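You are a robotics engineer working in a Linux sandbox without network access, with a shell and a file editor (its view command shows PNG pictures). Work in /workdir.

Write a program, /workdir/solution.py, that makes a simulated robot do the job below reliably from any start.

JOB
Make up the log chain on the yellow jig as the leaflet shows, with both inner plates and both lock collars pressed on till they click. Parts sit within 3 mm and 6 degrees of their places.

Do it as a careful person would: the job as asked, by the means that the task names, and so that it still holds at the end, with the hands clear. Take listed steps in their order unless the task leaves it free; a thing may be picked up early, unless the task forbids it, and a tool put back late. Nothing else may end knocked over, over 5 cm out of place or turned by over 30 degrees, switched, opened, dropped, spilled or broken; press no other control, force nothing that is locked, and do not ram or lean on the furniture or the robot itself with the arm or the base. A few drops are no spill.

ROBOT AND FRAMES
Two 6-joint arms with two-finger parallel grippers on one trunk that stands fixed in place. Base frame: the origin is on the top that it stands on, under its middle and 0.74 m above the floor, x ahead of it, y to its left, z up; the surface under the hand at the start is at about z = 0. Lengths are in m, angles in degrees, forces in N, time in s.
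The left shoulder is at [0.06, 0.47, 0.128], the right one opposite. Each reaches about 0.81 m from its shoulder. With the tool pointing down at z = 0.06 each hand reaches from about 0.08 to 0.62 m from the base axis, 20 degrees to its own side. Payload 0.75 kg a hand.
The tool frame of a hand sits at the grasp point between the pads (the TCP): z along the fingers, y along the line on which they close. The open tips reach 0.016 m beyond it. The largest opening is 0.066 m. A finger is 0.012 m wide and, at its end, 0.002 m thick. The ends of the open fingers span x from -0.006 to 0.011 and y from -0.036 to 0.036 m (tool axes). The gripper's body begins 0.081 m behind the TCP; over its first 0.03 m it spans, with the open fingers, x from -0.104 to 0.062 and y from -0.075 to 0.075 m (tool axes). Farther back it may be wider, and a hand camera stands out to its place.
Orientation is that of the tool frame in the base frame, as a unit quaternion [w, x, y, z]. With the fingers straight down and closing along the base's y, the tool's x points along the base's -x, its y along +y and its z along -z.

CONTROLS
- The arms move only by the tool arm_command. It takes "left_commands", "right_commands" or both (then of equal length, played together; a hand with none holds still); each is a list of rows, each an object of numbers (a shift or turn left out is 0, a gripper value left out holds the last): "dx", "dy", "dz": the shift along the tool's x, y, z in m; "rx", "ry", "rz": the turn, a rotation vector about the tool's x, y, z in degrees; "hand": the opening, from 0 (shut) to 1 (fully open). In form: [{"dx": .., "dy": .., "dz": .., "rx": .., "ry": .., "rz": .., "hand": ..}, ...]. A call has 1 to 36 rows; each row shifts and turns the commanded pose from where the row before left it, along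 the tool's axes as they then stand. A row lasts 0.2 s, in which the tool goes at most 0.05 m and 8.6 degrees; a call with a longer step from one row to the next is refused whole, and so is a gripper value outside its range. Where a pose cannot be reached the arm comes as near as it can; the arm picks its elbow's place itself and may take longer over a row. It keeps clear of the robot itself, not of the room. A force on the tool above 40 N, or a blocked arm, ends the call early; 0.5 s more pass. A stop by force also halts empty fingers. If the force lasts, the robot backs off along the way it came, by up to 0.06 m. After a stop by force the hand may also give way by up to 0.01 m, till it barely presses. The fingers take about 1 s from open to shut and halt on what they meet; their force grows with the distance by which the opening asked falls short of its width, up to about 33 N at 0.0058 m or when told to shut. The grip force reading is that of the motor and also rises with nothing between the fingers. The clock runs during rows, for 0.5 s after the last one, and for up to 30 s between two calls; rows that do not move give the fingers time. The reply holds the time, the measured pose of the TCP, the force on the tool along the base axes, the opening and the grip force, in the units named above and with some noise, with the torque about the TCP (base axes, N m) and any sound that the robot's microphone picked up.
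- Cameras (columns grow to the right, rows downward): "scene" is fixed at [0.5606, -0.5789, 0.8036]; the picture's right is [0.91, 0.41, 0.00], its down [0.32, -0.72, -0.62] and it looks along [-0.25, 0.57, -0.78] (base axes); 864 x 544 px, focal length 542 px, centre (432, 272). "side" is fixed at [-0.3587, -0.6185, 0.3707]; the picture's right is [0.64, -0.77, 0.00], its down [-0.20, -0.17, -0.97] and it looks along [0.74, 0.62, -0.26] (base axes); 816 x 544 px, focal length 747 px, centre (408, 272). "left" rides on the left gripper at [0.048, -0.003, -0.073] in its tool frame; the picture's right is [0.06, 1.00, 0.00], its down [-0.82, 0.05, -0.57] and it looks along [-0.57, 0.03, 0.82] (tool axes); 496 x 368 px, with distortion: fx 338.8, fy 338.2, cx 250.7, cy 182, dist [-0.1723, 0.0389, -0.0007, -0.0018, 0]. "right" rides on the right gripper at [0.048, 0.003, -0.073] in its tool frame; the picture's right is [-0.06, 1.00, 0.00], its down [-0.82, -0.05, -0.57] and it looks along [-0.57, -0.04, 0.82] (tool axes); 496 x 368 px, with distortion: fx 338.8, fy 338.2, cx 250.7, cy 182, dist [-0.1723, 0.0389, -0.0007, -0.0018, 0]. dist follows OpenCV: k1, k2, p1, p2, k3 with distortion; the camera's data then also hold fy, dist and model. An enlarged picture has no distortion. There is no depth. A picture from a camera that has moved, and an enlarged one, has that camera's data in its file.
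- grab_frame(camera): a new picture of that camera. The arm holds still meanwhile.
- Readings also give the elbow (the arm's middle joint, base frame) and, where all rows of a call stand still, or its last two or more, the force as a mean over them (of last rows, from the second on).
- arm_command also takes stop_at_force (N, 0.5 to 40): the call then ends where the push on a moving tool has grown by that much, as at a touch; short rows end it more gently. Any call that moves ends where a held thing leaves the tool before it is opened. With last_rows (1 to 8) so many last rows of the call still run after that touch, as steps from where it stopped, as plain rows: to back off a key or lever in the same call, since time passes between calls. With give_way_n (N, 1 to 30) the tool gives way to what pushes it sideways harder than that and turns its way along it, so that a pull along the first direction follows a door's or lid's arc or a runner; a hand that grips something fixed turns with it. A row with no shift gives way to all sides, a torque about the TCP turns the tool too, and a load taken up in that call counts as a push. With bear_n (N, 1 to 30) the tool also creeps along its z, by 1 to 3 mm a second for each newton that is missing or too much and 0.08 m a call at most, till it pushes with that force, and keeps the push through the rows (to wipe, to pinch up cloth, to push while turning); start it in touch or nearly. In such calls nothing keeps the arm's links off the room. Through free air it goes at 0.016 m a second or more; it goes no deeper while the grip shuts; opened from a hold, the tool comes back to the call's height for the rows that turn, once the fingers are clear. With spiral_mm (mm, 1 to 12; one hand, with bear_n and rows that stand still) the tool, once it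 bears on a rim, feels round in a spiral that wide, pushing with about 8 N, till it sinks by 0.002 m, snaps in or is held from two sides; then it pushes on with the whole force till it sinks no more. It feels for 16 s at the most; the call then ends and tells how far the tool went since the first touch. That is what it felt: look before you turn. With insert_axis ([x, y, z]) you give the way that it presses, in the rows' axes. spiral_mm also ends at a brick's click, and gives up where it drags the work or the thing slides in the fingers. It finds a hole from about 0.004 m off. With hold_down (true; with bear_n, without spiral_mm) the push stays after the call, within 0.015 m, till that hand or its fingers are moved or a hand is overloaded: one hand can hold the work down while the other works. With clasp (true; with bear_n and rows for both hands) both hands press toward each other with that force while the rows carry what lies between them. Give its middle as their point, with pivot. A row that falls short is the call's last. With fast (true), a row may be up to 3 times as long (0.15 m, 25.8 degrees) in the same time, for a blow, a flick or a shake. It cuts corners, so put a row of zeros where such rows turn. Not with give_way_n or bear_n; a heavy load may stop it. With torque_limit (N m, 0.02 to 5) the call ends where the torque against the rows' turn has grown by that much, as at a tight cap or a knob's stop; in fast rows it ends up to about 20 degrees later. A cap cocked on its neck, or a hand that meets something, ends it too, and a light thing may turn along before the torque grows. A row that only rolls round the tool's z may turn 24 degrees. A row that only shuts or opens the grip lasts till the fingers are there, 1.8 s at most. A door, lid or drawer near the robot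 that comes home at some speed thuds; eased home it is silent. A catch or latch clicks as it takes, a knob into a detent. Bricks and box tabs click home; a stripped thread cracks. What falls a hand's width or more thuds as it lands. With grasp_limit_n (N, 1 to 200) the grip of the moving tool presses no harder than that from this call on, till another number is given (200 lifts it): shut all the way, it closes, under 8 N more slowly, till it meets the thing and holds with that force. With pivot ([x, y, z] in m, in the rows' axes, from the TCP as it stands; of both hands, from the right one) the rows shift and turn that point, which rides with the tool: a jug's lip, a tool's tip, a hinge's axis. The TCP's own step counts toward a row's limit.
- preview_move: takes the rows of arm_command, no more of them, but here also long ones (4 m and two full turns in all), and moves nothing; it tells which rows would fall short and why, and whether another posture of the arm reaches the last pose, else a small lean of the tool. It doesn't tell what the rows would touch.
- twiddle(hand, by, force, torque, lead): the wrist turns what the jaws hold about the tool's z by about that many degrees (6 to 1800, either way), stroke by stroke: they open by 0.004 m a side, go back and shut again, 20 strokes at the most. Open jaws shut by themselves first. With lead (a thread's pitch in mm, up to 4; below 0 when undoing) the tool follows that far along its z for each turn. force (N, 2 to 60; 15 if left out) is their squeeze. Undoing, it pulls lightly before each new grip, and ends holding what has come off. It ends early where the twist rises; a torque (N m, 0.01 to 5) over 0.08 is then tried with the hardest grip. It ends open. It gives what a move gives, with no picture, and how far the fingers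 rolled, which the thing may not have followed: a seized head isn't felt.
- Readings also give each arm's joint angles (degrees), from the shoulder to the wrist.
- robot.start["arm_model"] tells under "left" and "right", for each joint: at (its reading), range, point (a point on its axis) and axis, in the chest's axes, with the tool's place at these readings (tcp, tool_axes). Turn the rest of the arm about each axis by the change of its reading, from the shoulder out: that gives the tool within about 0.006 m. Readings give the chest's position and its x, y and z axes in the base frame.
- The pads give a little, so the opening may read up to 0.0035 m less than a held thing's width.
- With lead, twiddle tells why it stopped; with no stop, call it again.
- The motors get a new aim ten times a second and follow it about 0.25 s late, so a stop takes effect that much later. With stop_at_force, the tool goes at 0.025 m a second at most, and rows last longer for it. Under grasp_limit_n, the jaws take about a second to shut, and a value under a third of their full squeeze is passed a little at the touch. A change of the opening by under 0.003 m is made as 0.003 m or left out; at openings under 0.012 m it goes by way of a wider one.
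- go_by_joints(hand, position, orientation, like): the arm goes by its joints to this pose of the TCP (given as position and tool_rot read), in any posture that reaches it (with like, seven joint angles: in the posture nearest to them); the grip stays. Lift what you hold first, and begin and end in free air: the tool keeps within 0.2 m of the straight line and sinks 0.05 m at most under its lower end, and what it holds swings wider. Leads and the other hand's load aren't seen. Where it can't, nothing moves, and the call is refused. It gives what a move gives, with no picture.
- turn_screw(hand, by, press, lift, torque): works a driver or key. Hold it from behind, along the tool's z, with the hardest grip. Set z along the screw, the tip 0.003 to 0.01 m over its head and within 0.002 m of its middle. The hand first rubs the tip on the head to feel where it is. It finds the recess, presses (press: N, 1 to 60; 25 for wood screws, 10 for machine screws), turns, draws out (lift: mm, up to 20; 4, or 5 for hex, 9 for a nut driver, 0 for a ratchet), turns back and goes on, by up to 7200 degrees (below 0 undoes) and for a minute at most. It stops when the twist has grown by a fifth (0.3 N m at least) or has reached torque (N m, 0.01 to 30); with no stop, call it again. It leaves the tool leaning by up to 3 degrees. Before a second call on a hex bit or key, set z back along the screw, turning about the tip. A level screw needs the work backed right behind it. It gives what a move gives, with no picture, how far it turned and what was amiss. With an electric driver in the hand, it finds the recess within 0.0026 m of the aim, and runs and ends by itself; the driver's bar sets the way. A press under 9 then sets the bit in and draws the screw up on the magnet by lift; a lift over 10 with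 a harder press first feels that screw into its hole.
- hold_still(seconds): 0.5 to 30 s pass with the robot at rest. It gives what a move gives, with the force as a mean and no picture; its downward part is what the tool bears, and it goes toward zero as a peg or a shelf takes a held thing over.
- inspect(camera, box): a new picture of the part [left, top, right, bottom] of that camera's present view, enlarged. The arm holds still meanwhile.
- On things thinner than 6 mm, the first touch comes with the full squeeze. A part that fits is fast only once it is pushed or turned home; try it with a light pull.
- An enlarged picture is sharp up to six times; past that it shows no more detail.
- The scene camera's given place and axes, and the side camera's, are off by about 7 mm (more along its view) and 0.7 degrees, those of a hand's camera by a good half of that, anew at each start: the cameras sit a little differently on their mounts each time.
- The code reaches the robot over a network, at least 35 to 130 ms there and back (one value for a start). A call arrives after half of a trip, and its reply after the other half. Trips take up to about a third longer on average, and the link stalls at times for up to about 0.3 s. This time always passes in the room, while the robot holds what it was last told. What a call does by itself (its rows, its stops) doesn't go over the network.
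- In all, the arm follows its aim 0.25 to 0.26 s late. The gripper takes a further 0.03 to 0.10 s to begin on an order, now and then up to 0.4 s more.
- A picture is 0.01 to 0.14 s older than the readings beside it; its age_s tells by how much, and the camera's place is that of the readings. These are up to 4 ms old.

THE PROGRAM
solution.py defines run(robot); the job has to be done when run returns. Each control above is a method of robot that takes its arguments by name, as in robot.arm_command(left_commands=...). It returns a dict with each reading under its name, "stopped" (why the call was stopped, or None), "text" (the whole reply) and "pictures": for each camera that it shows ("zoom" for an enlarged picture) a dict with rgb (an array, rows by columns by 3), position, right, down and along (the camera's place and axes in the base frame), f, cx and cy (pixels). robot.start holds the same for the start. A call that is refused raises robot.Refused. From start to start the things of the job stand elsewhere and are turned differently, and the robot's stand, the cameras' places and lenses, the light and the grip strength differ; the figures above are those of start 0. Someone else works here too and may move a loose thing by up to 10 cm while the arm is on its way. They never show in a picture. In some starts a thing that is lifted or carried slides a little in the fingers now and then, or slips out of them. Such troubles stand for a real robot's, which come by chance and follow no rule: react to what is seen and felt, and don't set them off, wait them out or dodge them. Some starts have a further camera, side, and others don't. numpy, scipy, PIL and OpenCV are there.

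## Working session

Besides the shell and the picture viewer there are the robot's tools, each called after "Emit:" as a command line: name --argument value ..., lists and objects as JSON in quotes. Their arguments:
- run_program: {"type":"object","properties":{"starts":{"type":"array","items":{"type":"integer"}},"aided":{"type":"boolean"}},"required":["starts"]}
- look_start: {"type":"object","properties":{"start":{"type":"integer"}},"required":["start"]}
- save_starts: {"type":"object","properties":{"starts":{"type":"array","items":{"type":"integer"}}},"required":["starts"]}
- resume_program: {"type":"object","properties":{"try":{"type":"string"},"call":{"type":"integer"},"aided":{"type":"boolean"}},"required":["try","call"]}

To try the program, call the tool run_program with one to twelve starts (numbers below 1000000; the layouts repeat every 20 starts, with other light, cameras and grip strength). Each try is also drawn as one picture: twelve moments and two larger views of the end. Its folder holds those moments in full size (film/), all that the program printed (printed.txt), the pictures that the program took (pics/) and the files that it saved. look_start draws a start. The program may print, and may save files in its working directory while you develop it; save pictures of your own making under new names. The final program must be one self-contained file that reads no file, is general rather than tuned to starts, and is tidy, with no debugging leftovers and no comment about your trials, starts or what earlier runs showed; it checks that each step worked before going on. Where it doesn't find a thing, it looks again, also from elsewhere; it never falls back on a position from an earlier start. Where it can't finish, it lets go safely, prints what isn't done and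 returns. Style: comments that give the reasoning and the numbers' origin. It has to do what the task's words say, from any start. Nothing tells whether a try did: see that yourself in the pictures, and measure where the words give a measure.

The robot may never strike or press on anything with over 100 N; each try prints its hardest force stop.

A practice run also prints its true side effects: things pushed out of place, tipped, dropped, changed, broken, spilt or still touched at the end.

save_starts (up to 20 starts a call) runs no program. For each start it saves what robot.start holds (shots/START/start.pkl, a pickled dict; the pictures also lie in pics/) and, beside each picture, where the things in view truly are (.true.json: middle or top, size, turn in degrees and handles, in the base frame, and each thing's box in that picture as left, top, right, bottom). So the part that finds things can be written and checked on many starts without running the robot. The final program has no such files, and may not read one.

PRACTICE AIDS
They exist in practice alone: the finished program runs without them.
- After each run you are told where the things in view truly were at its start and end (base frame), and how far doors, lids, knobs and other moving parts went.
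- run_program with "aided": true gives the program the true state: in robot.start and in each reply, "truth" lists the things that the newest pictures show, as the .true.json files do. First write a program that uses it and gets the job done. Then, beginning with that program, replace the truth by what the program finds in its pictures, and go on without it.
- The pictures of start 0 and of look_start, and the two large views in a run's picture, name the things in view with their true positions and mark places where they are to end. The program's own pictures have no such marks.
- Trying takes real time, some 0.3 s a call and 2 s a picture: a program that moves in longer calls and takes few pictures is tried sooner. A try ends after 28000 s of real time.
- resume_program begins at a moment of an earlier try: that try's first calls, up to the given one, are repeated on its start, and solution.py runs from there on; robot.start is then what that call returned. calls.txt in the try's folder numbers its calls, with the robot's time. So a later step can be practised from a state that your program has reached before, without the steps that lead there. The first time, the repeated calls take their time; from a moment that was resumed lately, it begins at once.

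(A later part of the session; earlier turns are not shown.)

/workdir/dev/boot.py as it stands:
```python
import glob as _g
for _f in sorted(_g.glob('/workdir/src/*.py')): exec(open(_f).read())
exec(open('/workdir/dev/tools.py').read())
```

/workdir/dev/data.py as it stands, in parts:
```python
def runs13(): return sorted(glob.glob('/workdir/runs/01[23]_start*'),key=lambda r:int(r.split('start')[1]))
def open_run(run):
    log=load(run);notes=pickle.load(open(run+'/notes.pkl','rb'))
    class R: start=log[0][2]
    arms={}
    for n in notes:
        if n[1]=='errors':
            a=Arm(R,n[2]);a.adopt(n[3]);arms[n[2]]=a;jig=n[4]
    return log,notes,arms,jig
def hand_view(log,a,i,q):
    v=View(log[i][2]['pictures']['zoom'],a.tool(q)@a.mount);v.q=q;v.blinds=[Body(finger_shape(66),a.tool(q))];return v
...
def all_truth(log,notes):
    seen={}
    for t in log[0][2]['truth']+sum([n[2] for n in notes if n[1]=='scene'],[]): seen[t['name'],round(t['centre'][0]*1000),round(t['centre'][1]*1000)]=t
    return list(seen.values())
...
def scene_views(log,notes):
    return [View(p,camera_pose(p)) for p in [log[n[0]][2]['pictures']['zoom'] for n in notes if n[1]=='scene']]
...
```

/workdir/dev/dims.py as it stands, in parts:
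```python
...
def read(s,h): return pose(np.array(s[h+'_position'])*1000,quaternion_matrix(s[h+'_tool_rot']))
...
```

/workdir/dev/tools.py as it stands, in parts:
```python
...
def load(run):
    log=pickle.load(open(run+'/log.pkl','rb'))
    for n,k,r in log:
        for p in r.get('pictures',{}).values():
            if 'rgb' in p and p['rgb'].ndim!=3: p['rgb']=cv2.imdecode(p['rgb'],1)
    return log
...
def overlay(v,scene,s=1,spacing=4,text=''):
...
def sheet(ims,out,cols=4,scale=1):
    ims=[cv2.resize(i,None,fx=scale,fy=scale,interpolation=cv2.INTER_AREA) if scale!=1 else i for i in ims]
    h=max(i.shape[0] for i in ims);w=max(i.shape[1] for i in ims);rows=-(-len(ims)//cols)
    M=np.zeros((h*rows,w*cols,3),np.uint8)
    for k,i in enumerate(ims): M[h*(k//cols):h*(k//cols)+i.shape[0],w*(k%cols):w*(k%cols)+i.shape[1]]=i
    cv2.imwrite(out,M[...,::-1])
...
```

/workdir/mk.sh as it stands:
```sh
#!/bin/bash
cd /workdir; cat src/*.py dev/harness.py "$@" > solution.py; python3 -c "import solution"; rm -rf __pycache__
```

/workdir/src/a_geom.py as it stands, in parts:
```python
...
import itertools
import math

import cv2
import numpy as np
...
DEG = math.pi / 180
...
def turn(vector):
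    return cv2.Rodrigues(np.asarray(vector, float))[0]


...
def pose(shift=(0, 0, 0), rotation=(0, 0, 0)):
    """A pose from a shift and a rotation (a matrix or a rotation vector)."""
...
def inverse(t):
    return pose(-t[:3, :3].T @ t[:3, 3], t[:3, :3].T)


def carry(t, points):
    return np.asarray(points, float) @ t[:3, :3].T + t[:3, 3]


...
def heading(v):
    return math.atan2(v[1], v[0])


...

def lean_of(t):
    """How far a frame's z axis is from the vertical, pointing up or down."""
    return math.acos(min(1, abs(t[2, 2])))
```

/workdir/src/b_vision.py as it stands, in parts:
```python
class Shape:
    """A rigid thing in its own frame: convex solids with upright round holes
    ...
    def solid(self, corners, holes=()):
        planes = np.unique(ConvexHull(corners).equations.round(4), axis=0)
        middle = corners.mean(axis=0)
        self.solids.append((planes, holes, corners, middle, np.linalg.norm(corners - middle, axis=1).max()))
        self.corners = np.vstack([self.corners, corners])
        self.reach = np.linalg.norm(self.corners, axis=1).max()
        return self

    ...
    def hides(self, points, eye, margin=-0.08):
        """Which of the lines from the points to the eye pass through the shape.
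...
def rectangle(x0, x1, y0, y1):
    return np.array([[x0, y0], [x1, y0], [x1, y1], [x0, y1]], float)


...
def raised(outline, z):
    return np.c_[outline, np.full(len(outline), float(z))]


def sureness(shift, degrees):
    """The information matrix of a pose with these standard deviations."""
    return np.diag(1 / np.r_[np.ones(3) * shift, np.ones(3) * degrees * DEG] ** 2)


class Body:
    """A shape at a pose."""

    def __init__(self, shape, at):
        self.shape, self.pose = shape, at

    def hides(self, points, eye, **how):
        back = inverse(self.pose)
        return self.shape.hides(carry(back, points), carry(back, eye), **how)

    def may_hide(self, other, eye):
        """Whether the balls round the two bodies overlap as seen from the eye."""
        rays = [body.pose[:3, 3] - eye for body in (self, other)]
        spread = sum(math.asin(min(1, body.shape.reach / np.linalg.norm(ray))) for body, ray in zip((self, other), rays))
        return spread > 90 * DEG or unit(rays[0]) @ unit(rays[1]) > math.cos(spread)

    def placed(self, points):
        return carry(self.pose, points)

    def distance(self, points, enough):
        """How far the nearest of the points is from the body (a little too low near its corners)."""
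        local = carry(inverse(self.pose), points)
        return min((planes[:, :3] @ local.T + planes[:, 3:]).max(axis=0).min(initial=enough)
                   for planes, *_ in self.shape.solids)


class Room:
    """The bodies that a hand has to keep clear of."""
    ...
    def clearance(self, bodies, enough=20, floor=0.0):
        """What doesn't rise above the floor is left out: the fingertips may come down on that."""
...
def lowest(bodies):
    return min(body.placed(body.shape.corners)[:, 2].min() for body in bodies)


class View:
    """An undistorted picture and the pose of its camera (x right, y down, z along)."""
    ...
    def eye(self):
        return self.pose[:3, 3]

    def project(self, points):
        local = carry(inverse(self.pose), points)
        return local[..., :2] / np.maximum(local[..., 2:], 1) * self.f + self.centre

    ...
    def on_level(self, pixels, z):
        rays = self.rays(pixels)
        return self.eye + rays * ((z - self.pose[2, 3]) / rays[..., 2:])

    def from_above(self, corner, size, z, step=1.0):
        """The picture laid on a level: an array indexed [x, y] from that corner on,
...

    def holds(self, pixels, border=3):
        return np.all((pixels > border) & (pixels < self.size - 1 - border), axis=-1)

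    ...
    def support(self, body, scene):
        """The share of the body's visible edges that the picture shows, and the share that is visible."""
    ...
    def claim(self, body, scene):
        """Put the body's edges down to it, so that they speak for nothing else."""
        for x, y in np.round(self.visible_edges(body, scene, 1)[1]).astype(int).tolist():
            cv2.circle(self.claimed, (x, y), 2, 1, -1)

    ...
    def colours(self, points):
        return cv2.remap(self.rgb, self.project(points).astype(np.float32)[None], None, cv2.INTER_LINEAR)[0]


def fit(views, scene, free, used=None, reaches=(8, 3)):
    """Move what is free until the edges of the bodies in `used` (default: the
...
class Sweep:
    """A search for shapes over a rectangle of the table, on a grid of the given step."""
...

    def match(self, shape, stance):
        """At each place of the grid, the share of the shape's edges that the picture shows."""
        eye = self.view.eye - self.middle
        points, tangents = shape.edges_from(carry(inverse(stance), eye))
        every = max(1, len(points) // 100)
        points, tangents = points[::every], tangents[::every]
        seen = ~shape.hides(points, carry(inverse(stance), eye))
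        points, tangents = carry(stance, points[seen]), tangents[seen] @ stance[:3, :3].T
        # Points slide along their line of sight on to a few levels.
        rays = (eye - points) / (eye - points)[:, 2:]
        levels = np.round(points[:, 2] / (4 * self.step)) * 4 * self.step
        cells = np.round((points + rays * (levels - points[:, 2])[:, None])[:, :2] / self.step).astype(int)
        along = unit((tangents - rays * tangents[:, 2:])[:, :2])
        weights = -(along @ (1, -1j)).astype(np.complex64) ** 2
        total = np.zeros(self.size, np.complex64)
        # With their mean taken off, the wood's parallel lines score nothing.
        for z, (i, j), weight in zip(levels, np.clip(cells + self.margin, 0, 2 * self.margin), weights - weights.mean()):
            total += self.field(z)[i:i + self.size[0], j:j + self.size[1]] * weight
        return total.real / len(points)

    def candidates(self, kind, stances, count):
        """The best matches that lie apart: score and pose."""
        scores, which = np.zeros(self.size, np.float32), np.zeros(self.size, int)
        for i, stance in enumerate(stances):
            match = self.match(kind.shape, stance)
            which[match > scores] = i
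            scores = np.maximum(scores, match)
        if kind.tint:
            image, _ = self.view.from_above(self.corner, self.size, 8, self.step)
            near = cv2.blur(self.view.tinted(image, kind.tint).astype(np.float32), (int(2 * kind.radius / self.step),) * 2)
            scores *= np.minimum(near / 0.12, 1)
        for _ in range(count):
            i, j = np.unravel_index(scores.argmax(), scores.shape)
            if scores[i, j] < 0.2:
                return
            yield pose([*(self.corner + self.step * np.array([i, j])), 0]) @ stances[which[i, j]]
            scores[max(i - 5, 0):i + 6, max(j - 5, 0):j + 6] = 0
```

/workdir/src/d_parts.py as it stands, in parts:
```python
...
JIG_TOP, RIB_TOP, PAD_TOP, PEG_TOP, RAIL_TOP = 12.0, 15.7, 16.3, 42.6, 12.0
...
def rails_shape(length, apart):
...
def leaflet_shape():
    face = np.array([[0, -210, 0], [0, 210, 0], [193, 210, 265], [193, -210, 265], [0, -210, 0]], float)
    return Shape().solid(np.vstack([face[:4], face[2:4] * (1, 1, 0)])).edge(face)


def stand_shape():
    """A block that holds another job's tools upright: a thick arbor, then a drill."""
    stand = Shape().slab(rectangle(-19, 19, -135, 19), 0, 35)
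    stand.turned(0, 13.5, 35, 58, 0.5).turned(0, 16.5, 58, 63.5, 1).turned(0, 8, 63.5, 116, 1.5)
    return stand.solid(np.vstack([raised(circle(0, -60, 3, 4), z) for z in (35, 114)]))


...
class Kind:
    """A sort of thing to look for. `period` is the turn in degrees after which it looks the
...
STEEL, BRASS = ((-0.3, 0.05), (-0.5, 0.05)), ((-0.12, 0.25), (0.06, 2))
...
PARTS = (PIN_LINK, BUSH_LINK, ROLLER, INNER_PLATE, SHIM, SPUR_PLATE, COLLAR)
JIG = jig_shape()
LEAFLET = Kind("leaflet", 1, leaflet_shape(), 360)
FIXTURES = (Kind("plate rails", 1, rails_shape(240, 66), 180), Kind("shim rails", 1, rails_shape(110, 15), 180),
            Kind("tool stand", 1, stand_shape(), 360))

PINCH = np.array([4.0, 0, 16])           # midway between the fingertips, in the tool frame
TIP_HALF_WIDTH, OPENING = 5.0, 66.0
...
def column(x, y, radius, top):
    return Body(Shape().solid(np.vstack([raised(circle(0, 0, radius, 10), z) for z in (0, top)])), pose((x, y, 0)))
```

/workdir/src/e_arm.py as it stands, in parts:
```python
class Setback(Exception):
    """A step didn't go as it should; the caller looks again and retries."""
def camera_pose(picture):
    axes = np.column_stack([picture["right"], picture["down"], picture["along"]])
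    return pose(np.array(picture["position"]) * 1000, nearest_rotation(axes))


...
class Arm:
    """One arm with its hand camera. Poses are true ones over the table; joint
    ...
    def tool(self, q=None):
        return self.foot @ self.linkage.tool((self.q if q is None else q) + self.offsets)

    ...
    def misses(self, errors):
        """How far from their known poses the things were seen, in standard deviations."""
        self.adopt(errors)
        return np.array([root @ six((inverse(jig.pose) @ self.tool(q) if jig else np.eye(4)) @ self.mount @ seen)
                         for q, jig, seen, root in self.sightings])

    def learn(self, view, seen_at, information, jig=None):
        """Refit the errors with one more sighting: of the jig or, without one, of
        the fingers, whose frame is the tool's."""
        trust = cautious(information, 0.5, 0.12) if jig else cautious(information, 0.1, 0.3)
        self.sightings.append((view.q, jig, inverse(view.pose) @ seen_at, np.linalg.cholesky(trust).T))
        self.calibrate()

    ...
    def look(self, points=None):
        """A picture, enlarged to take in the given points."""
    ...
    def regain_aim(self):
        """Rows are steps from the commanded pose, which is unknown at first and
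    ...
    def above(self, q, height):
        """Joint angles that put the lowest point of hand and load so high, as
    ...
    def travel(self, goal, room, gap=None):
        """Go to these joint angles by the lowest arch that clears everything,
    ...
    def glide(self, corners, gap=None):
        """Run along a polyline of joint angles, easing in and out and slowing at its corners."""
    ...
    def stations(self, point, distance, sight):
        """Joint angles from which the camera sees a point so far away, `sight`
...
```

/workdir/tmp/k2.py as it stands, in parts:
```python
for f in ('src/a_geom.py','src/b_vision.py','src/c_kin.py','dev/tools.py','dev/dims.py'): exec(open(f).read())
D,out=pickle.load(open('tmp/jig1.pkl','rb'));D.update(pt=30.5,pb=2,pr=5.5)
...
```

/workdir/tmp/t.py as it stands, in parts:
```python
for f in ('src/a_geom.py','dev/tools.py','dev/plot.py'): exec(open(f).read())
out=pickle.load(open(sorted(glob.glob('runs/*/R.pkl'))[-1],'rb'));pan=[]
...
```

```bash
cd /workdir && python3 - <<'E'
p='src/b_vision.py';s=open(p).read()
s=s.replace('''    def match(self, shape, stance):
        """At each place of the grid, the share of the shape's edges that the picture shows."""
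''','''    def match(self, kind, stance):
        """At each place of the grid, the share of the kind's edges that the picture shows."""
        shape = kind.shape
''')
s=s.replace('''        # With their mean taken off, the wood's parallel lines score nothing.
        for z, (i, j), weight in zip(levels, np.clip(cells + self.margin, 0, 2 * self.margin), weights - weights.mean()):
''','''        # With their mean taken off, the wood's parallel lines score nothing; nor would a rail's.
        weights -= weights.mean() * bool(kind.holds)
        for z, (i, j), weight in zip(levels, np.clip(cells + self.margin, 0, 2 * self.margin), weights):
''')
s=s.replace("self.match(kind.shape, stance)","self.match(kind, stance)")
open(p,'w').write(s)
E
cat > tmp/t5.py <<'E'
exec(open('/workdir/dev/boot.py').read());exec(open('dev/data.py').read());import time
out=pickle.load(open('tmp/scene_true.pkl','rb'));ims=[]
for run in runs13():
    log,notes,arms,jig=open_run(run);T=all_truth(log,notes);C,J=out[run];V=scene_views(log,notes)
    for v in V: v.pose=C
    p=log[0][2]['pictures']['scene'];v0=View(p,C);j=J[:2,3]
    area=np.array([[10,j[1]-480],[j[0]+280,j[1]+480]]);B=[];txt=run.split('start')[1];print(txt,end=' ')
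    for kind in (LEAFLET,)+FIXTURES:
        t=time.time();got=[]
        st=[pose(rotation=Z*y*DEG) for y in ((-4,-2,0,2,4) if kind is LEAFLET else range(0,kind.period,90))]
        for v in [v0]+V[1:]:
          S=Sweep(v,area,kind.step,kind.shape.reach*1.6)
          for P in S.candidates(kind,st,4):
            b=Body(kind.shape,P);fit([v],[b],{b:sureness([5,5,3],[.3,.3,2])},reaches=(12,7,4,3));got.append((v.support(b,[b]),b))
        got.sort(key=lambda g:-g[0][0]*min(1,g[0][1]/.8))
        print(kind.name[:4],*['%.2f %.1f %d,%d,%d;'%(*g[0],*(g[1].pose[:2,3]-j),round(heading(g[1].pose[:3,0])/DEG)) for g in got[:2]],'|',end=' ')
        B+=[g[1] for g in got[:1]]
    print();ims.append(overlay(v0,B,1,4,txt))
sheet(ims[:12],'tmp/o.png',3,.7)
E
OPENBLAS_NUM_THREADS=1 python3 tmp/t5.py
```

```text
3 leaf 0.48 1.0 175,13,-1; 0.40 1.0 155,2,-2; | plat 0.55 1.0 7,-235,0; 0.47 1.0 11,-233,0; | shim 0.69 0.8 109,54,90; 0.63 1.0 110,55,90; | tool 0.40 1.0 201,51,-179; 0.37 1.0 -15,132,0; | 
4 leaf 0.44 1.0 185,4,-2; 0.41 1.0 128,-19,-4; | plat 0.42 1.0 132,105,88; 0.39 1.0 133,58,88; | shim 0.65 1.0 111,56,90; 0.65 1.0 111,56,90; | tool 0.44 0.7 -48,-405,89; 0.38 0.9 -48,-405,90; | 
5 leaf 0.40 1.0 155,-29,0; 0.37 1.0 156,-14,0; | plat 0.56 0.7 10,-232,0; 0.44 1.0 224,53,90; | shim 0.66 1.0 109,56,90; 0.65 1.0 109,59,90; | tool 0.35 1.0 215,-94,0; 0.34 1.0 215,-67,0; | 
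7 leaf 0.38 0.9 168,102,1; 0.38 0.9 181,110,1; | plat 0.58 1.0 10,-234,0; 0.55 1.0 10,-235,0; | shim 0.67 1.0 110,56,90; 0.67 1.0 110,56,90; | tool 0.31 1.0 -16,-115,-180; 0.31 1.0 183,57,1; | 
8 leaf 0.40 1.0 155,-37,-1; 0.34 1.0 141,-57,0; | plat 0.60 1.0 10,-235,0; 0.60 1.0 9,-235,0; | shim 0.68 1.0 109,55,90; 0.67 1.0 110,55,90; | tool 0.39 1.0 -16,-122,-179; 0.36 1.0 -17,3,0; | 
10 leaf 0.36 1.0 193,11,0; 0.35 1.0 157,4,-2; | plat 0.34 1.0 -5,-235,0; 0.34 1.0 -71,9,88; | shim 0.71 1.0 110,55,90; 0.70 1.0 110,55,90; | tool 0.62 0.8 -49,-404,0; 0.60 1.0 -53,-406,0; | 
11 leaf 0.55 1.0 150,-7,0; 0.49 1.0 168,1,0; | plat 0.35 1.0 141,48,88; 0.34 1.0 141,83,88; | shim 0.69 0.9 109,54,90; 0.64 1.0 107,43,90; | tool 0.59 1.0 -53,-407,0; 0.58 0.7 -48,-405,0; | 
12 leaf 0.54 0.6 191,16,0; 0.51 0.6 208,13,1; | plat 0.55 1.0 9,-235,0; 0.35 1.0 16,-235,0; | shim 0.63 1.0 109,54,90; 0.62 1.0 109,55,90; | tool 0.45 1.0 -42,-405,-179; 0.33 1.0 198,-194,91; | 
14 leaf 0.43 1.0 158,-16,0; 0.36 1.0 155,-38,3; | plat 0.40 1.0 6,-237,0; 0.40 1.0 0,-236,0; | shim 0.71 1.0 112,56,90; 0.73 0.8 107,52,90; | tool 0.31 1.0 180,38,-179; 0.31 0.9 13,6,-1; | 
15 leaf 0.43 0.9 150,36,2; 0.40 0.9 146,101,1; | plat 0.51 1.0 9,-235,0; 0.50 1.0 9,-235,0; | shim 0.68 1.0 110,55,90; 0.67 1.0 110,55,90; | tool 0.44 1.0 -48,-405,-177; 0.31 1.0 136,-11,-180; | 
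17 leaf 0.42 1.0 140,6,0; 0.29 1.0 -305,-260,1; | plat 0.50 1.0 11,-238,0; 0.48 1.0 12,-238,0; | shim 0.68 1.0 109,57,90; 0.67 1.0 109,57,90; | tool 0.57 1.0 -51,-403,0; 0.59 0.7 -49,-406,-1; | 
18 leaf 0.47 1.0 137,6,2; 0.46 1.0 156,22,0; | plat 0.56 1.0 8,-234,0; 0.56 1.0 8,-234,0; | shim 0.69 1.0 109,55,90; 0.62 1.0 109,56,90; | tool 0.34 1.0 204,-175,179; 0.33 1.0 207,-60,0; | 
19 leaf 0.41 0.8 191,25,0; 0.36 0.9 160,8,0; | plat 0.64 0.9 11,-234,0; 0.62 1.0 11,-235,0; | shim 0.66 1.0 110,55,90; 0.64 1.0 110,55,90; | tool 0.31 1.0 201,65,-179; 0.31 1.0 209,-5,0; | 
```

```bash
cd /workdir && cat > tmp/t5.py <<'E'
exec(open('/workdir/dev/boot.py').read());exec(open('dev/data.py').read());import time
out=pickle.load(open('tmp/scene_true.pkl','rb'));ims=[]
for run in runs13():
    log,notes,arms,jig=open_run(run);T=all_truth(log,notes);C,J=out[run];V=[]
    for side,a in arms.items():
        H=[hand_view(log,a,n[0],n[3]) for n in notes if n[1] in('tour',) and n[2]==side][:2]
        for v in H: v.pose=J@inverse(jig)@v.pose;v.blinds[0].pose=J@inverse(jig)@v.blinds[0].pose
        V+=H
    j=J[:2,3]
    area=np.array([[10,j[1]-480],[j[0]+280,j[1]+480]]);B=[];txt=run.split('start')[1];print(txt,end=' ')
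    for kind in (LEAFLET,)+FIXTURES[:2]:
        t=time.time();got=[]
        st=[pose(rotation=Z*y*DEG) for y in ((-4,-2,0,2,4) if kind is LEAFLET else range(0,kind.period,90))]
        for v in V:
          S=Sweep(v,area,kind.step,kind.shape.reach*1.6)
          for P in S.candidates(kind,st,3):
            b=Body(kind.shape,P);fit(V,[b],{b:sureness([5,5,.1],[.1,.1,2])},reaches=(12,7,4,3));su=np.array([u.support(b,[b]) for u in V]);got.append(((su[:,0]@su[:,1]/(su[:,1].sum()+.1),su[:,1].sum()),b))
        got.sort(key=lambda g:-g[0][0]);g0=got[0];got=[g0]+[g for g in got if np.linalg.norm(g[1].pose[:3,3]-g0[1].pose[:3,3])>8]
        print(kind.name[:4],*['%.2f %.1f %d,%d,%d;'%(*g[0],*(g[1].pose[:2,3]-j),round(heading(g[1].pose[:3,0])/DEG)) for g in got[:2]],'|',end=' ')
        B+=[g[1] for g in got[:1]]
    print();ims+=[overlay(v,B,1,4,txt) for v in V]
sheet(ims[:16],'tmp/o.png',4,.9)
E
OPENBLAS_NUM_THREADS=1 python3 tmp/t5.py
```

```text
3 leaf 0.51 0.7 189,218,0; 0.39 0.5 193,1,2; | plat 0.34 1.6 150,120,90; 0.30 1.5 159,-9,90; | shim 0.51 2.0 109,55,90; 0.48 2.0 109,46,90; | 
4 leaf 0.48 1.1 187,201,-2; 0.47 1.0 178,-4,-2; | plat 0.31 2.9 135,56,91; 0.31 2.8 135,79,91; | shim 0.50 3.3 110,56,90; 0.40 3.4 102,54,90; | 
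5 leaf 0.52 1.0 221,-5,0; 0.45 1.0 209,-11,0; | plat 0.35 2.8 154,-8,91; 0.31 2.8 163,-6,91; | shim 0.59 3.8 111,56,90; 0.48 3.9 111,47,90; | 
7 leaf 0.43 0.9 167,96,0; | plat 0.30 2.6 145,-68,92; 0.29 2.8 141,112,91; | shim 0.54 3.7 109,56,90; 0.51 3.7 101,54,90; | 
8 leaf 0.52 1.2 195,-36,0; 0.38 1.2 196,-23,-4; | plat 0.29 3.1 155,23,88; 0.29 3.2 156,44,88; | shim 0.60 3.5 108,54,90; 0.45 3.6 108,45,90; | 
10 leaf 0.53 1.1 193,-1,0; 0.43 0.9 189,-209,-1; | plat 0.31 3.0 142,-11,90; 0.29 2.6 150,86,90; | shim 0.53 3.2 109,54,90; 0.46 3.2 101,54,90; | 
11 leaf 0.52 1.1 187,9,0; 0.46 1.1 195,2,1; | plat 0.28 2.9 158,-85,90; 0.27 2.7 141,45,92; | shim 0.53 3.0 108,54,90; 0.44 3.0 109,46,90; | 
12 leaf 0.48 1.0 193,17,0; 0.39 1.0 193,2,2; | plat 0.26 2.6 143,-5,92; 0.25 3.2 141,65,91; | shim 0.55 3.8 108,55,90; 0.44 3.8 108,46,90; | 
14 leaf 0.52 1.0 199,-8,0; 0.47 1.1 197,200,1; | plat 0.32 3.1 147,120,91; 0.26 2.8 154,-7,93; | shim 0.58 4.0 108,55,90; 0.44 4.0 108,46,90; | 
15 leaf 0.50 1.1 198,47,0; 0.45 1.1 211,62,0; | plat 0.31 3.3 156,44,89; 0.30 2.7 147,119,91; | shim 0.57 3.5 108,55,90; 0.46 3.6 108,46,90; | 
17 leaf 0.56 1.3 185,3,0; 0.41 1.3 189,-4,2; | plat 0.39 2.5 135,118,89; 0.31 2.9 148,74,90; | shim 0.59 3.3 107,54,90; 0.45 3.4 107,45,90; | 
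18 leaf 0.42 1.1 178,19,0; 0.41 1.1 171,224,3; | plat 0.34 2.7 136,101,90; 0.31 3.5 137,-5,91; | shim 0.54 3.6 110,54,90; 0.46 3.8 110,46,90; | 
19 leaf 0.45 1.3 212,9,0; 0.41 1.2 199,13,0; | plat 0.29 3.4 156,-69,90; 0.27 3.3 157,-22,89; | shim 0.57 2.9 110,54,90; 0.36 3.0 110,40,90; | 
```

View /workdir/tmp/o.png

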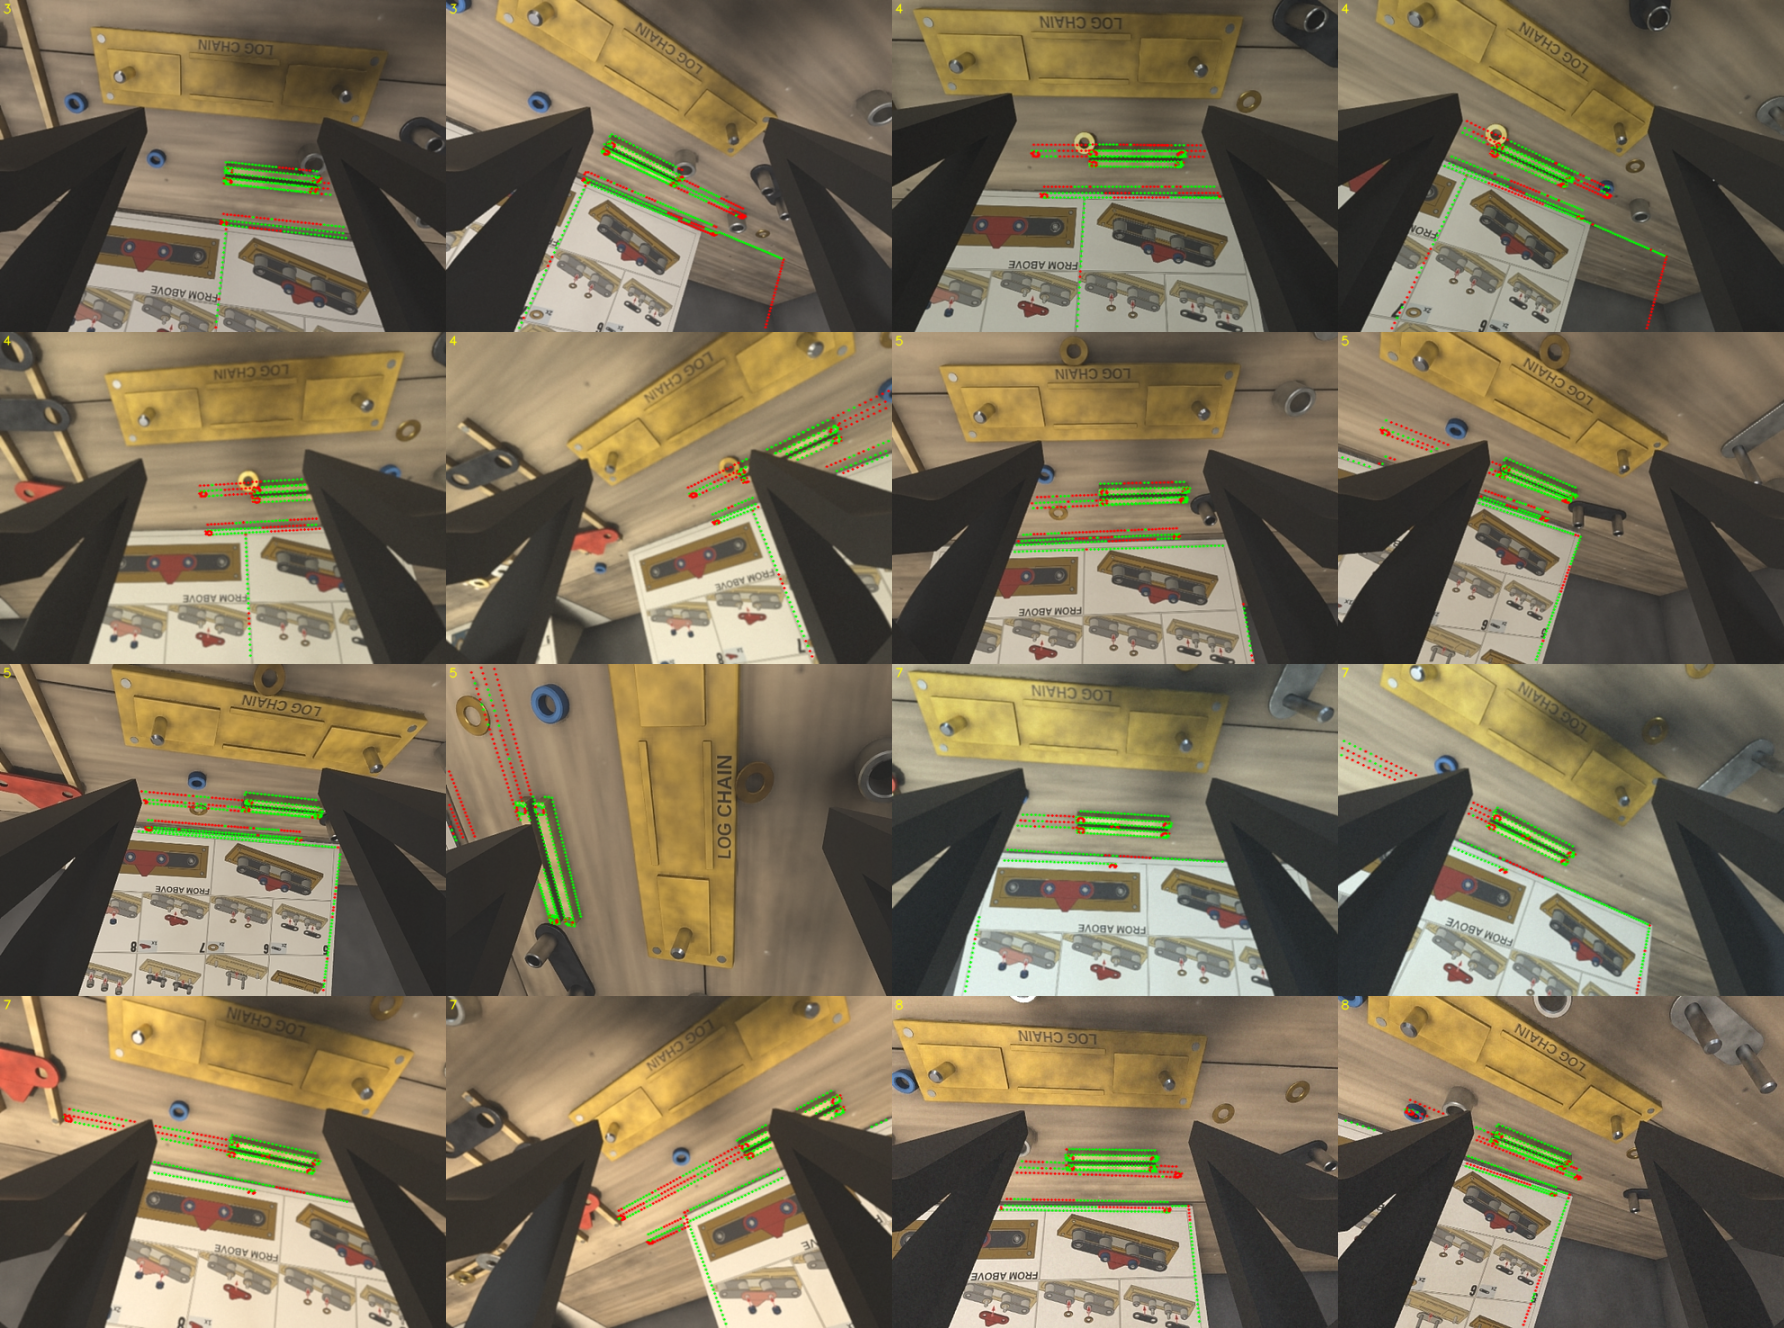

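```bash
cd /workdir && python3 - <<'E'
p='src/a_geom.py';s=open(p).read()
s=s.replace('''def lean_of(t):''','''def levelled(t, z, eye=None):
    """A pose made level and brought to a height: straight, or along the line to an eye."""
    ray = Z if eye is None else eye - t[:3, 3]
    return pose(t[:3, 3] + ray * (z - t[2, 3]) / ray[2], Z * heading(t[:3, 0]))


def apart(a, b):
    """The distance between two points as seen from above."""
    return math.hypot(a[0] - b[0], a[1] - b[1])


def box_round(point, reach):
    return point + reach * np.array(list(itertools.product((-1, 1), (-1, 1), (0,))))


def lean_of(t):''')
s=s.replace('import math\n','import math\nfrom collections import namedtuple\n')
open(p,'w').write(s)
p='src/b_vision.py';s=open(p).read()
s=s.replace('''class Body:''','''def level_sureness(shift, degrees):
    """The same for a thing that can only slide and turn on what it lies on."""
    return sureness([shift, shift, 0.01], [0.01, 0.01, degrees])


class Body:''')
open(p,'w').write(s)
p='src/d_parts.py';s=open(p).read()
s=s.replace('''LEAFLET = Kind("leaflet", 1, leaflet_shape(), 360)
FIXTURES = (Kind("plate rails", 1, rails_shape(240, 66), 180), Kind("shim rails", 1, rails_shape(110, 15), 180),
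            Kind("tool stand", 1, stand_shape(), 360))
''','''LEAFLET = Kind("leaflet", 1, leaflet_shape(), 360, [(2.5, y, 3.5) for y in range(-200, 201, 20)], STEEL)
FIXTURES = (LEAFLET, Kind("shim rails", 1, rails_shape(110, 15), 180),
            Kind("plate rails", 1, rails_shape(240, 66), 180), Kind("tool stand", 1, stand_shape(), 360))
''')
open(p,'w').write(s)
E
cat > src/f_find.py <<'E'
class Thing(Body):
    """A part or fixture that pictures have shown."""

    def __init__(self, kind, at):
        super().__init__(kind.shape, at)
        self.kind = kind
        self.score, self.evidence = 0.0, 0.0     # of its best picture, and summed over all
        self.failed_grips, self.relays = [], 0

    @property
    def middle(self):
        return self.placed(self.kind.centre)

    def rating(self, view, scene):
        """From 0 to 1: how well a view bears it out, by edges and by tint."""
        support, visible = view.support(self, scene)
        return support * min(1, visible / 0.6) * min(1, self.tint_share([view], scene) / 0.5)

    def tint_share(self, views, scene):
        if not self.kind.tint:
            return 1.0
        tinted = []
        for view in views:
            face = self.placed(self.kind.face)
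            seen = view.holds(view.project(face))
            for other in [*scene, *view.blinds]:
                seen &= other is self or ~other.hides(face, view.eye)
            tinted += list(view.tinted(view.colours(face), self.kind.tint)[seen])
        return np.mean(tinted) if tinted else 0.0

    def align(self, view, scene):
        """Fit it to a view from a first guess that may be off by two steps of the search."""
        step = self.kind.step * view.f / np.linalg.norm(self.middle - view.eye)      # in pixels
        prior = sureness([4, 4, 3], [0.5, 0.5, 5]) if lean_of(self.pose) < DEG else sureness(4, 7)
        fit([view], scene, {self: prior}, [self], [reach for reach in (24, 12) if reach < 4 * step] + [7, 4, 3])

    def come_to_rest(self, view, scene):
        """Fit it closely: level on the table or a rail if the view bears that out, else leaning."""
        fit([view], scene, {self: sureness(3, 5)}, [self], (7, 4, 3))
        free, support = self.pose, view.support(self, scene)[0]
        height = min((0, RAIL_TOP), key=lambda z: abs(z - self.pose[2, 3]))
        if lean_of(free) < 12 * DEG and abs(height - self.pose[2, 3]) < 4:
            self.pose = levelled(free, height, view.eye)
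            fit([view], scene, {self: level_sureness(2, 3)}, [self], (5, 3))
            if view.support(self, scene)[0] > support - 0.07:
                return
        self.pose = free
        # Distance is what one picture tells worst; the table tells it better.
        if lowest([self]) < 3:
            ray = view.eye - self.middle
            self.pose = pose(-ray / ray[2] * lowest([self])) @ free


def find_yellow_bar(view, yaws):
    """Where a level bar of the jig's size covers the most yellow, or None."""
    corner, step = np.array([0, -450.0]), 3
    image, seen = view.from_above(corner, (200, 300), JIG_TOP, step)
    if not seen.any():
        return None
    yellow = np.log((image[..., :2].mean(axis=2) + 8) / (image[..., 2] + 8))
    # By this measure the jig is 0.3 to 0.5 yellower than the wood.
    yellow = (np.clip((yellow - np.median(yellow[seen]) - 0.17) / 0.1, -1, 1) * seen).astype(np.float32)
    best, found = 0.25, None
    for yaw in yaws:
        outline = carry(pose(rotation=Z * yaw), JIG.corners[:4])[:, 1::-1] / step + 50
        bar = cv2.fillConvexPoly(np.zeros((101, 101), np.float32), (outline * 16).astype(np.int32), 1, 8, 4)
        cover = cv2.filter2D(yellow, -1, bar, borderType=cv2.BORDER_CONSTANT) / bar.sum()
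        if cover.max() > best:
            best, cell = cover.max(), np.unravel_index(cover.argmax(), cover.shape)
            found = pose([*(corner + step * np.array(cell)), 0], Z * yaw)
    return found


def find_jig(view, known=None):
    """The jig's pose as this view has it, and the fit's information; None if it isn't seen.
    Its y axis points away from the robot."""
    yaws = heading(known[:3, 0]) + np.arange(-9, 10, 3) * DEG if known is not None else np.arange(-180, 0, 3) * DEG
    rough = find_yellow_bar(view, yaws)
    best, found = 0.55, None
    # A camera that isn't calibrated yet may be 5 % nearer or farther than it reads.
    for scale in (0, 0.05, -0.05) if rough is not None else ():
        jig = Body(JIG, pose((rough[:3, 3] - view.eye) * scale) @ rough)
        information = fit([view], [jig], {jig: sureness(20, 5)}, reaches=(20, 12, 6, 3))
        support, visible = view.support(jig, [])
        if support > best and visible > 0.35:
            best, found = support, (jig.pose, information)
        if best > 0.72:
            break
    return found


def find_fingers(view, starts):
    """The same for the fingers in their own hand's camera, trying from these shifts."""
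    fingers = view.blinds.pop()
    assumed, best, found = fingers.pose, 0.55, None
    for shift in starts:
        fingers.pose = assumed @ pose(shift)
        information = fit([view], [fingers], {fingers: sureness(4, 0.5)}, reaches=(12, 6, 3))
        support = view.support(fingers, [])[0]
        if support > best:
            best, found = support, (fingers.pose, information)
    fingers.pose = found[0] if found else assumed
    view.blinds.append(fingers)
    return found


def find_fixture(kind, views, area, jig, scene):
    """A fixture as all the views together show it, or None. The rails and the stand are
    screwed down square to the jig; the leaflet faces the robot, give or take 6 degrees."""
    yaws = range(84, 97, 2) if kind is LEAFLET else range(0, kind.period, 90)
    stances = [pose(rotation=Z * (heading(jig.pose[:3, 0]) + yaw * DEG)) for yaw in yaws]
    guesses = []
    for view in views:
        for at in Sweep(view, view.footprint(area, 120), kind.step, 1.6 * kind.shape.reach).candidates(kind, stances, 3):
            if all(np.abs(at - guess.pose).max() > 4 for guess in guesses):
                guesses.append(Thing(kind, at))
    for guess in guesses:
        near = [view for view in views if view.support(guess, [])[1] > 0.1]
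        if near:
            fit(near, [guess], {guess: level_sureness(5, 2)}, reaches=(8, 4, 3))
            support, visible = np.array([view.support(guess, scene) for view in near]).T
            guess.score = support @ visible / (visible.sum() + 0.15) * guess.tint_share(near, scene)
    return max((guess for guess in guesses if guess.score > 0.33), key=lambda guess: guess.score, default=None)


def find_parts(view, area, known, scene):
    """The parts that a view shows in an area, best first. Those known already need less proof."""
    sweeps = {step: Sweep(view, area, step, 26 * step) for step in {kind.step for kind in PARTS}}
    guesses = {Thing(part.kind, part.pose): 0.1 for part in known}
    for kind in PARTS:
        guesses.update((Thing(kind, at), 0) for at in sweeps[kind.step].candidates(kind, kind.stances(), kind.count + 2))
    for body in scene:
        view.claim(body, scene)
    for guess in guesses:
        guess.align(view, scene)
        guess.score = guess.rating(view, scene)
    found = []
    for guess in sorted(guesses, key=lambda guess: -guess.score):
        if guess.score > 0.3:
            guess.score = guess.rating(view, scene + found)
        # True parts mostly rate 0.6 to 0.9, chance fits under 0.47.
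        if guess.score + guesses[guess] > 0.5:
            found.append(guess)
            view.claim(guess, scene + found)
    return found


E
cat > src/g_bench.py <<'E'
class Bench:
    """The arms, and what their cameras and the fixed one have shown of the table."""

    PARKED = np.array([0, -5, 100, 0, 85, 0]) * DEG      # drawn in over the arm's own side
    # The calibration's views of the jig: the wrist's roll and the tool's lean. Together
    # they swing each joint far enough to tell its offset from the others'.
    TOUR = ((-60, (0, 0)), (-100, (-16, 0)), (-140, (0, 15)), (-60, (16, 0)), (-20, (0, -15)),
            (40, (-16, 0)), (90, (16, 0)), (140, (0, -15)), (120, (0, 15)))

    def __init__(self, robot):
        self.robot = robot
        self.arms = [Arm(robot, side) for side in ("left", "right")]
        self.jig, self.fixtures = None, []
        self.loose, self.chain = [], []          # parts that lie about, and parts in their places
        self.area = np.array([[10, -480], [600, 480]], float)    # of the table, as far as the arms reach
        self.scene_error, self.scene_table = None, None
        # Until the table has been surveyed, anything may stand on it up to 120 mm, and more far out.
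        self.unknown = [Body(Shape().solid(np.vstack([raised(rectangle(-100, 900, -900, 900), z) for z in (0, 120)])), pose()),
                        Body(Shape().solid(np.vstack([raised(rectangle(x, 900, -900, 900), z)
                                                      for x, z in ((430, 0), (620, 270))])), pose())]

    def standing(self):
        """What stays where it is."""
        return [self.jig, *self.fixtures, *self.chain]

    def parts(self, kind):
        return [part for part in self.loose if part.kind is kind]

    def missing(self, kind):
        placed = self.chain + [arm.held for arm in self.arms if arm.held]
        return kind.count - sum(part.kind is kind for part in self.loose + placed)

    def room(self, but=()):
        """Everything on the table, with the robot's own pole and feet."""
        feet = np.array([carry(arm.foot, arm.linkage.shoulder) for arm in self.arms])
        pole = feet.mean(axis=0) * (1, 1, 0) - X * self.arms[0].linkage.shoulder[0]
        own = [column(*pole[:2], 55, 700), *(column(x, y, *size) for x, y, _ in feet for size in ((75, 150), (105, 12)))]
        return Room([body for body in own + self.unknown + self.standing() + self.loose if body and body not in but])

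    # ---- getting about

    def park(self, arm):
        if not arm.parked:
            arm.travel(self.PARKED, self.room(), OPENING)
            arm.parked = True

    def go(self, arm, q, gap=None):
        """Only one arm is out at a time."""
        for other in self.arms:
            if other is not arm:
                self.park(other)
        arm.travel(q, self.room(), gap)

    def visit(self, arm, point, distance, sight, cost):
        """Go to the cheapest free place from which the arm's camera sees a point; say whether there is one."""
        room = self.room()
        for q, _ in sorted(arm.stations(point, distance, sight), key=lambda station: cost(*station)):
            bodies = arm.bodies(q, OPENING)
            if lowest(bodies) > 30 and room.clearance(bodies) > 15:
                self.go(arm, q, OPENING)
                return True
        return False

    def outlooks(self, arm):
        """Points that wide views are centred on to cover all that the arm reaches."""
        fan = [(450, angle) for angle in (-68, -45, -22, 2)] + [(270, angle) for angle in (0, -35, -70)]
        return [arm.linkage.shoulder * (1, 1, 0) + turn(Z * arm.outward * angle * DEG) @ X * radius for radius, angle in fan]

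    def wide_view(self, arm, point, roll=0):
        if self.visit(arm, point, 330, 32, lambda q, lean: abs(q[5] / DEG - roll) + 2 * math.hypot(*lean)):
            return arm.look()

    def scene_view(self, points=None):
        """The fixed camera's picture, enlarged to take in these points; None if they are out of its view."""
        picture = self.robot.start["pictures"]["scene"]
        whole = View(picture, camera_pose(picture) @ (pose() if self.scene_error is None else self.scene_error))
        pixels = whole.project(points) if points is not None else np.array([(0, 0), whole.size])
        box = np.clip([pixels.min(axis=0), pixels.max(axis=0)], 0, whole.size).astype(int)
        if (box[1] - box[0]).min() > 50:
            picture = self.robot.inspect(camera="scene", box=box.ravel().tolist())["pictures"]["zoom"]
            return View(picture, whole.pose, self.scene_table)

    def tiles(self):
        """The table in eight areas, each of which the fixed camera enlarges about twice."""
        xs, ys = np.linspace(*self.area[:, 0], 3), np.linspace(*self.area[:, 1], 5)
        return [np.array([[x0, y0], [x1, y1]]) for x0, x1 in zip(xs, xs[1:]) for y0, y1 in zip(ys, ys[1:])]

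    def scan(self, tile):
        view = self.scene_view(np.vstack([raised(rectangle(*(tile + [[-30], [30]]).T.ravel()), z) for z in (0, 50)]))
        if view:
            self.examine(view, tile)

    # ---- the first look round

    def survey(self):
        for arm in self.arms:
            arm.regain_aim()
            arm.glide([arm.q, np.r_[arm.q[0], self.PARKED[1:5], arm.q[5] / 2], self.PARKED], OPENING)
            arm.parked = True
        self.locate_jig()
        views = []
        for arm in self.arms:
            self.calibrate(arm)
            views += filter(None, (self.wide_view(arm, point) for point in self.outlooks(arm)))
            self.park(arm)
        for kind in FIXTURES:
            if fixture := find_fixture(kind, views, self.area, self.jig, self.standing()):
                self.fixtures.append(fixture)
                for view in views:
                    view.claim(fixture, self.standing())
        for tile in self.tiles():
            self.scan(tile)
        for view in views:
            self.examine(view, view.footprint(self.area))
        self.unknown = []

    def locate_jig(self):
        """The jig anchors all poses, as the fixed camera sees it or, failing that, a hand's."""
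        whole = self.scene_view()
        self.scene_table = whole.table_colour(self.area)
        rough = find_yellow_bar(whole, np.arange(-180, 0, 3) * DEG)
        view = rough is not None and self.scene_view(carry(rough, JIG.corners[:8] * (1.3, 3, 1)))
        if view and (found := find_jig(view)):
            self.jig = Body(JIG, levelled(found[0], 0, view.eye))
            fit([view], [self.jig], {view: sureness([7, 7, 12], 0.7), self.jig: level_sureness(50, 10)}, reaches=(10, 5, 3))
            self.scene_error = inverse(whole.pose) @ view.pose
            return
        for arm in self.arms:
            for point in self.outlooks(arm):
                if (view := self.wide_view(arm, point)) and (found := find_jig(view)):
                    self.jig = Body(JIG, levelled(found[0], 0))
                    return
        raise Setback("the jig is not to be seen")

    def calibrate(self, arm):
        """Learn the arm's errors from views of its fingers and of the jig."""
        point = self.jig.pose[:3, 3] + (0, 20 * arm.outward, JIG_TOP)
        for roll, wanted in self.TOUR * 2:
            jigs = sum(jig is not None for _, jig, *_ in arm.sightings)
            if jigs == len(self.TOUR):
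                break
            if not self.visit(arm, point, 260, 19, lambda q, lean: abs(q[5] / DEG - roll * arm.outward) + 2 * math.dist(lean, wanted)):
                continue
            view = arm.look(self.jig.placed(JIG.corners[:8] * (1.1, 1.5, 1)) if jigs > 1 else None)
            if arm.table is None:
                arm.table = view.table_colour(self.area)
            # At first the camera may sit 5 mm from where it is said to.
            starts = itertools.product((-5, 0, 5), (-4, 0, 4), (0,)) if jigs == len(arm.sightings) else [(0, 0, 0)]
            if found := find_fingers(view, starts):
                arm.learn(view, *found)
            view.pose, view.blinds[0].pose = arm.tool(view.q) @ arm.mount, arm.tool(view.q)
            if found := find_jig(view, self.jig.pose):
                arm.learn(view, *found, self.jig)
        if jigs < 4:
            raise Setback(f"the {arm.side} hand's camera doesn't make out the jig")

    # ---- keeping track of the loose parts

    def examine(self, view, area, close=False):
        """Bring the list of loose parts up to date with a view. A close one overrules all before it."""
        scene = self.standing()
        visible = {part: view.support(part, scene + self.loose)[1] for part in self.loose}
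        found = find_parts(view, area, [part for part in self.loose if visible[part] > 0.3], scene)
        for part in found if close else ():
            part.come_to_rest(view, scene + found)
        for new in found:
            twins = [part for part in visible if part.kind is new.kind and apart(part.middle, new.middle) < 20]
            part = min(twins, key=lambda part: apart(part.middle, new.middle), default=new)
            if part is new:
                self.loose.append(new)
            elif close or new.score > part.score:
                part.pose, part.score = new.pose, new.score + close
            part.evidence += new.score - 0.4 + close
            visible.pop(part, None)
        # Absence tells only in a hand's camera; in the fixed one an arm may be in the way.
        for part in visible if view.blinds else ():
            if visible[part] > 0.7:
                part.evidence = min(part.evidence - 0.2, -1 if close else math.inf)
        self.loose = sorted((part for part in self.loose if part.evidence > 0), key=lambda part: -part.evidence)
        for kind in PARTS:
            while self.missing(kind) < 0:
                self.loose.remove(self.parts(kind)[-1])

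    def look_closely(self, arm, part, q):
        """See a part and its neighbours from near where the joint angles q would grip it."""
        if not self.visit(arm, part.middle, 190, 28, lambda other, lean: np.abs(other - q).sum() / DEG + math.hypot(*lean)):
            raise Setback(f"the {part.kind.name} can't be looked at")
        corners = box_round(part.middle, part.kind.radius + 40)
        view = arm.look(corners)
        self.examine(view, corners[[0, 3], :2], close=True)
        if part not in self.loose or part.score < 1:
            raise Setback(f"the {part.kind.name} isn't where it was")

    def search(self, kind, near):
        """Look for a missing part with all cameras, beginning near a point."""
        wanted = len(self.parts(kind)) + 1
        for arm in self.arms:
            self.park(arm)
        for tile in sorted(self.tiles(), key=lambda tile: apart(tile.mean(axis=0), near)):
            self.scan(tile)
            if len(self.parts(kind)) >= wanted:
                return
        for roll, arm in itertools.product((60, -60), sorted(self.arms, key=lambda arm: -arm.outward * near[1])):
            for point in sorted(self.outlooks(arm), key=lambda point: apart(point, near)):
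                if view := self.wide_view(arm, point, roll):
                    self.examine(view, view.footprint(self.area))
                if len(self.parts(kind)) >= wanted:
                    return
        raise Setback(f"no {kind.name} is to be seen")


E
python3 - <<'E'
p='/workdir/src/b_vision.py';s=open(p).read()
s=s.replace('''    def holds(self, pixels''','''    def footprint(self, area, margin=0):
        """The rectangle of an area that a hand's camera sees, without the far and slanting part."""
        corners = self.on_level(np.array([[0, 0], [1, 0], [1, 0.7], [0, 0.7]]) * self.size, 0)[:, :2]
        return np.clip([corners.min(axis=0) - margin, corners.max(axis=0) + margin], *area)

    def table_colour(self, area):
        image, seen = self.from_above(area[0], ((area[1] - area[0]) / 5).astype(int), 0, 5)
        return np.median(image[seen], axis=0)

    def holds(self, pixels''')
open(p,'w').write(s)
E
cat > dev/exp7.py <<'E'
def report(bench):
    for b in bench.fixtures: print(b.kind.name[:5],'%.2f'%b.score,(b.pose[:2,3]-bench.jig.pose[:2,3]).round().astype(int),round(heading(b.pose[:3,0])/DEG),end='; ')
    print('missing',[k.name for k in PARTS if bench.missing(k)],'weak',[(p.kind.name[:5],round(p.evidence,2)) for p in bench.loose if p.evidence<.3])
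def main(L):
    global B
    B=Bench(L);B.survey();report(B)
E
python3 - <<'E'
p='/workdir/dev/harness.py'
open(p,'w').write('''import pickle,time,traceback
np.set_printoptions(precision=2,suppress=True,linewidth=200)
class Log:
    def __init__(s,robot):
        s.r=robot; s.log=[]; s.start=robot.start; s.last=robot.start; s.add('start',{},robot.start); s.Refused=robot.Refused; s.notes=[]; s.truth=robot.start.get('truth'); s.f=open('trace.txt','w')
    def add(s,name,k,r):
        q=dict(r); q['pictures']={c:dict(p,rgb=cv2.imencode('.png',p['rgb'])[1]) for c,p in r.get('pictures',{}).items() if name in('start','inspect','grab_frame')}
        s.log.append((name,k,q))
        if r.get('truth'): s.truth=r['truth']
    def note(s,*a): s.notes.append((len(s.log)-1,)+a)
    def say(s,*a): print(len(s.log)-1,'%.0fs'%s.last['clock'],*['%.2f'%x if isinstance(x,float) else x for x in a],file=s.f,flush=True)
    def __getattr__(s,name):
        def f(**k):
            r=getattr(s.r,name)(**k)
            s.add(name,k,r)
            if 'left_position' in r: s.last=r
            return r
        return f
    def save(s): pickle.dump(s.log,open('log.pkl','wb'));pickle.dump(s.notes,open('notes.pkl','wb'))
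def after(cls,name,hook):
    f=getattr(cls,name)
    def g(*a,**k):
        r=f(*a,**k);hook(r,*a,**k);return r
    setattr(cls,name,g)
after(Arm,'look',lambda v,a,*_:L.note('look',a.side,v.pose,a.tool(),a.gap))
after(Bench,'scene_view',lambda v,*_:v and L.note('scene',v.pose))
after(Bench,'calibrate',lambda r,b,a:(L.note('errors',a.side,a.errors,b.jig.pose,a.table,b.scene_table),L.say('calibrated',a.side,len(a.sightings),np.linalg.norm(a.misses(a.errors),axis=1).max())))
def run(robot):
    global L
    L=Log(robot);t=time.time();c=time.process_time()
    try: main(L)
    finally: L.save();print('real %.0f cpu %.0f'%(time.time()-t,time.process_time()-c))
''')
E
./mk.sh dev/exp7.py
```

```text
(no output)
```

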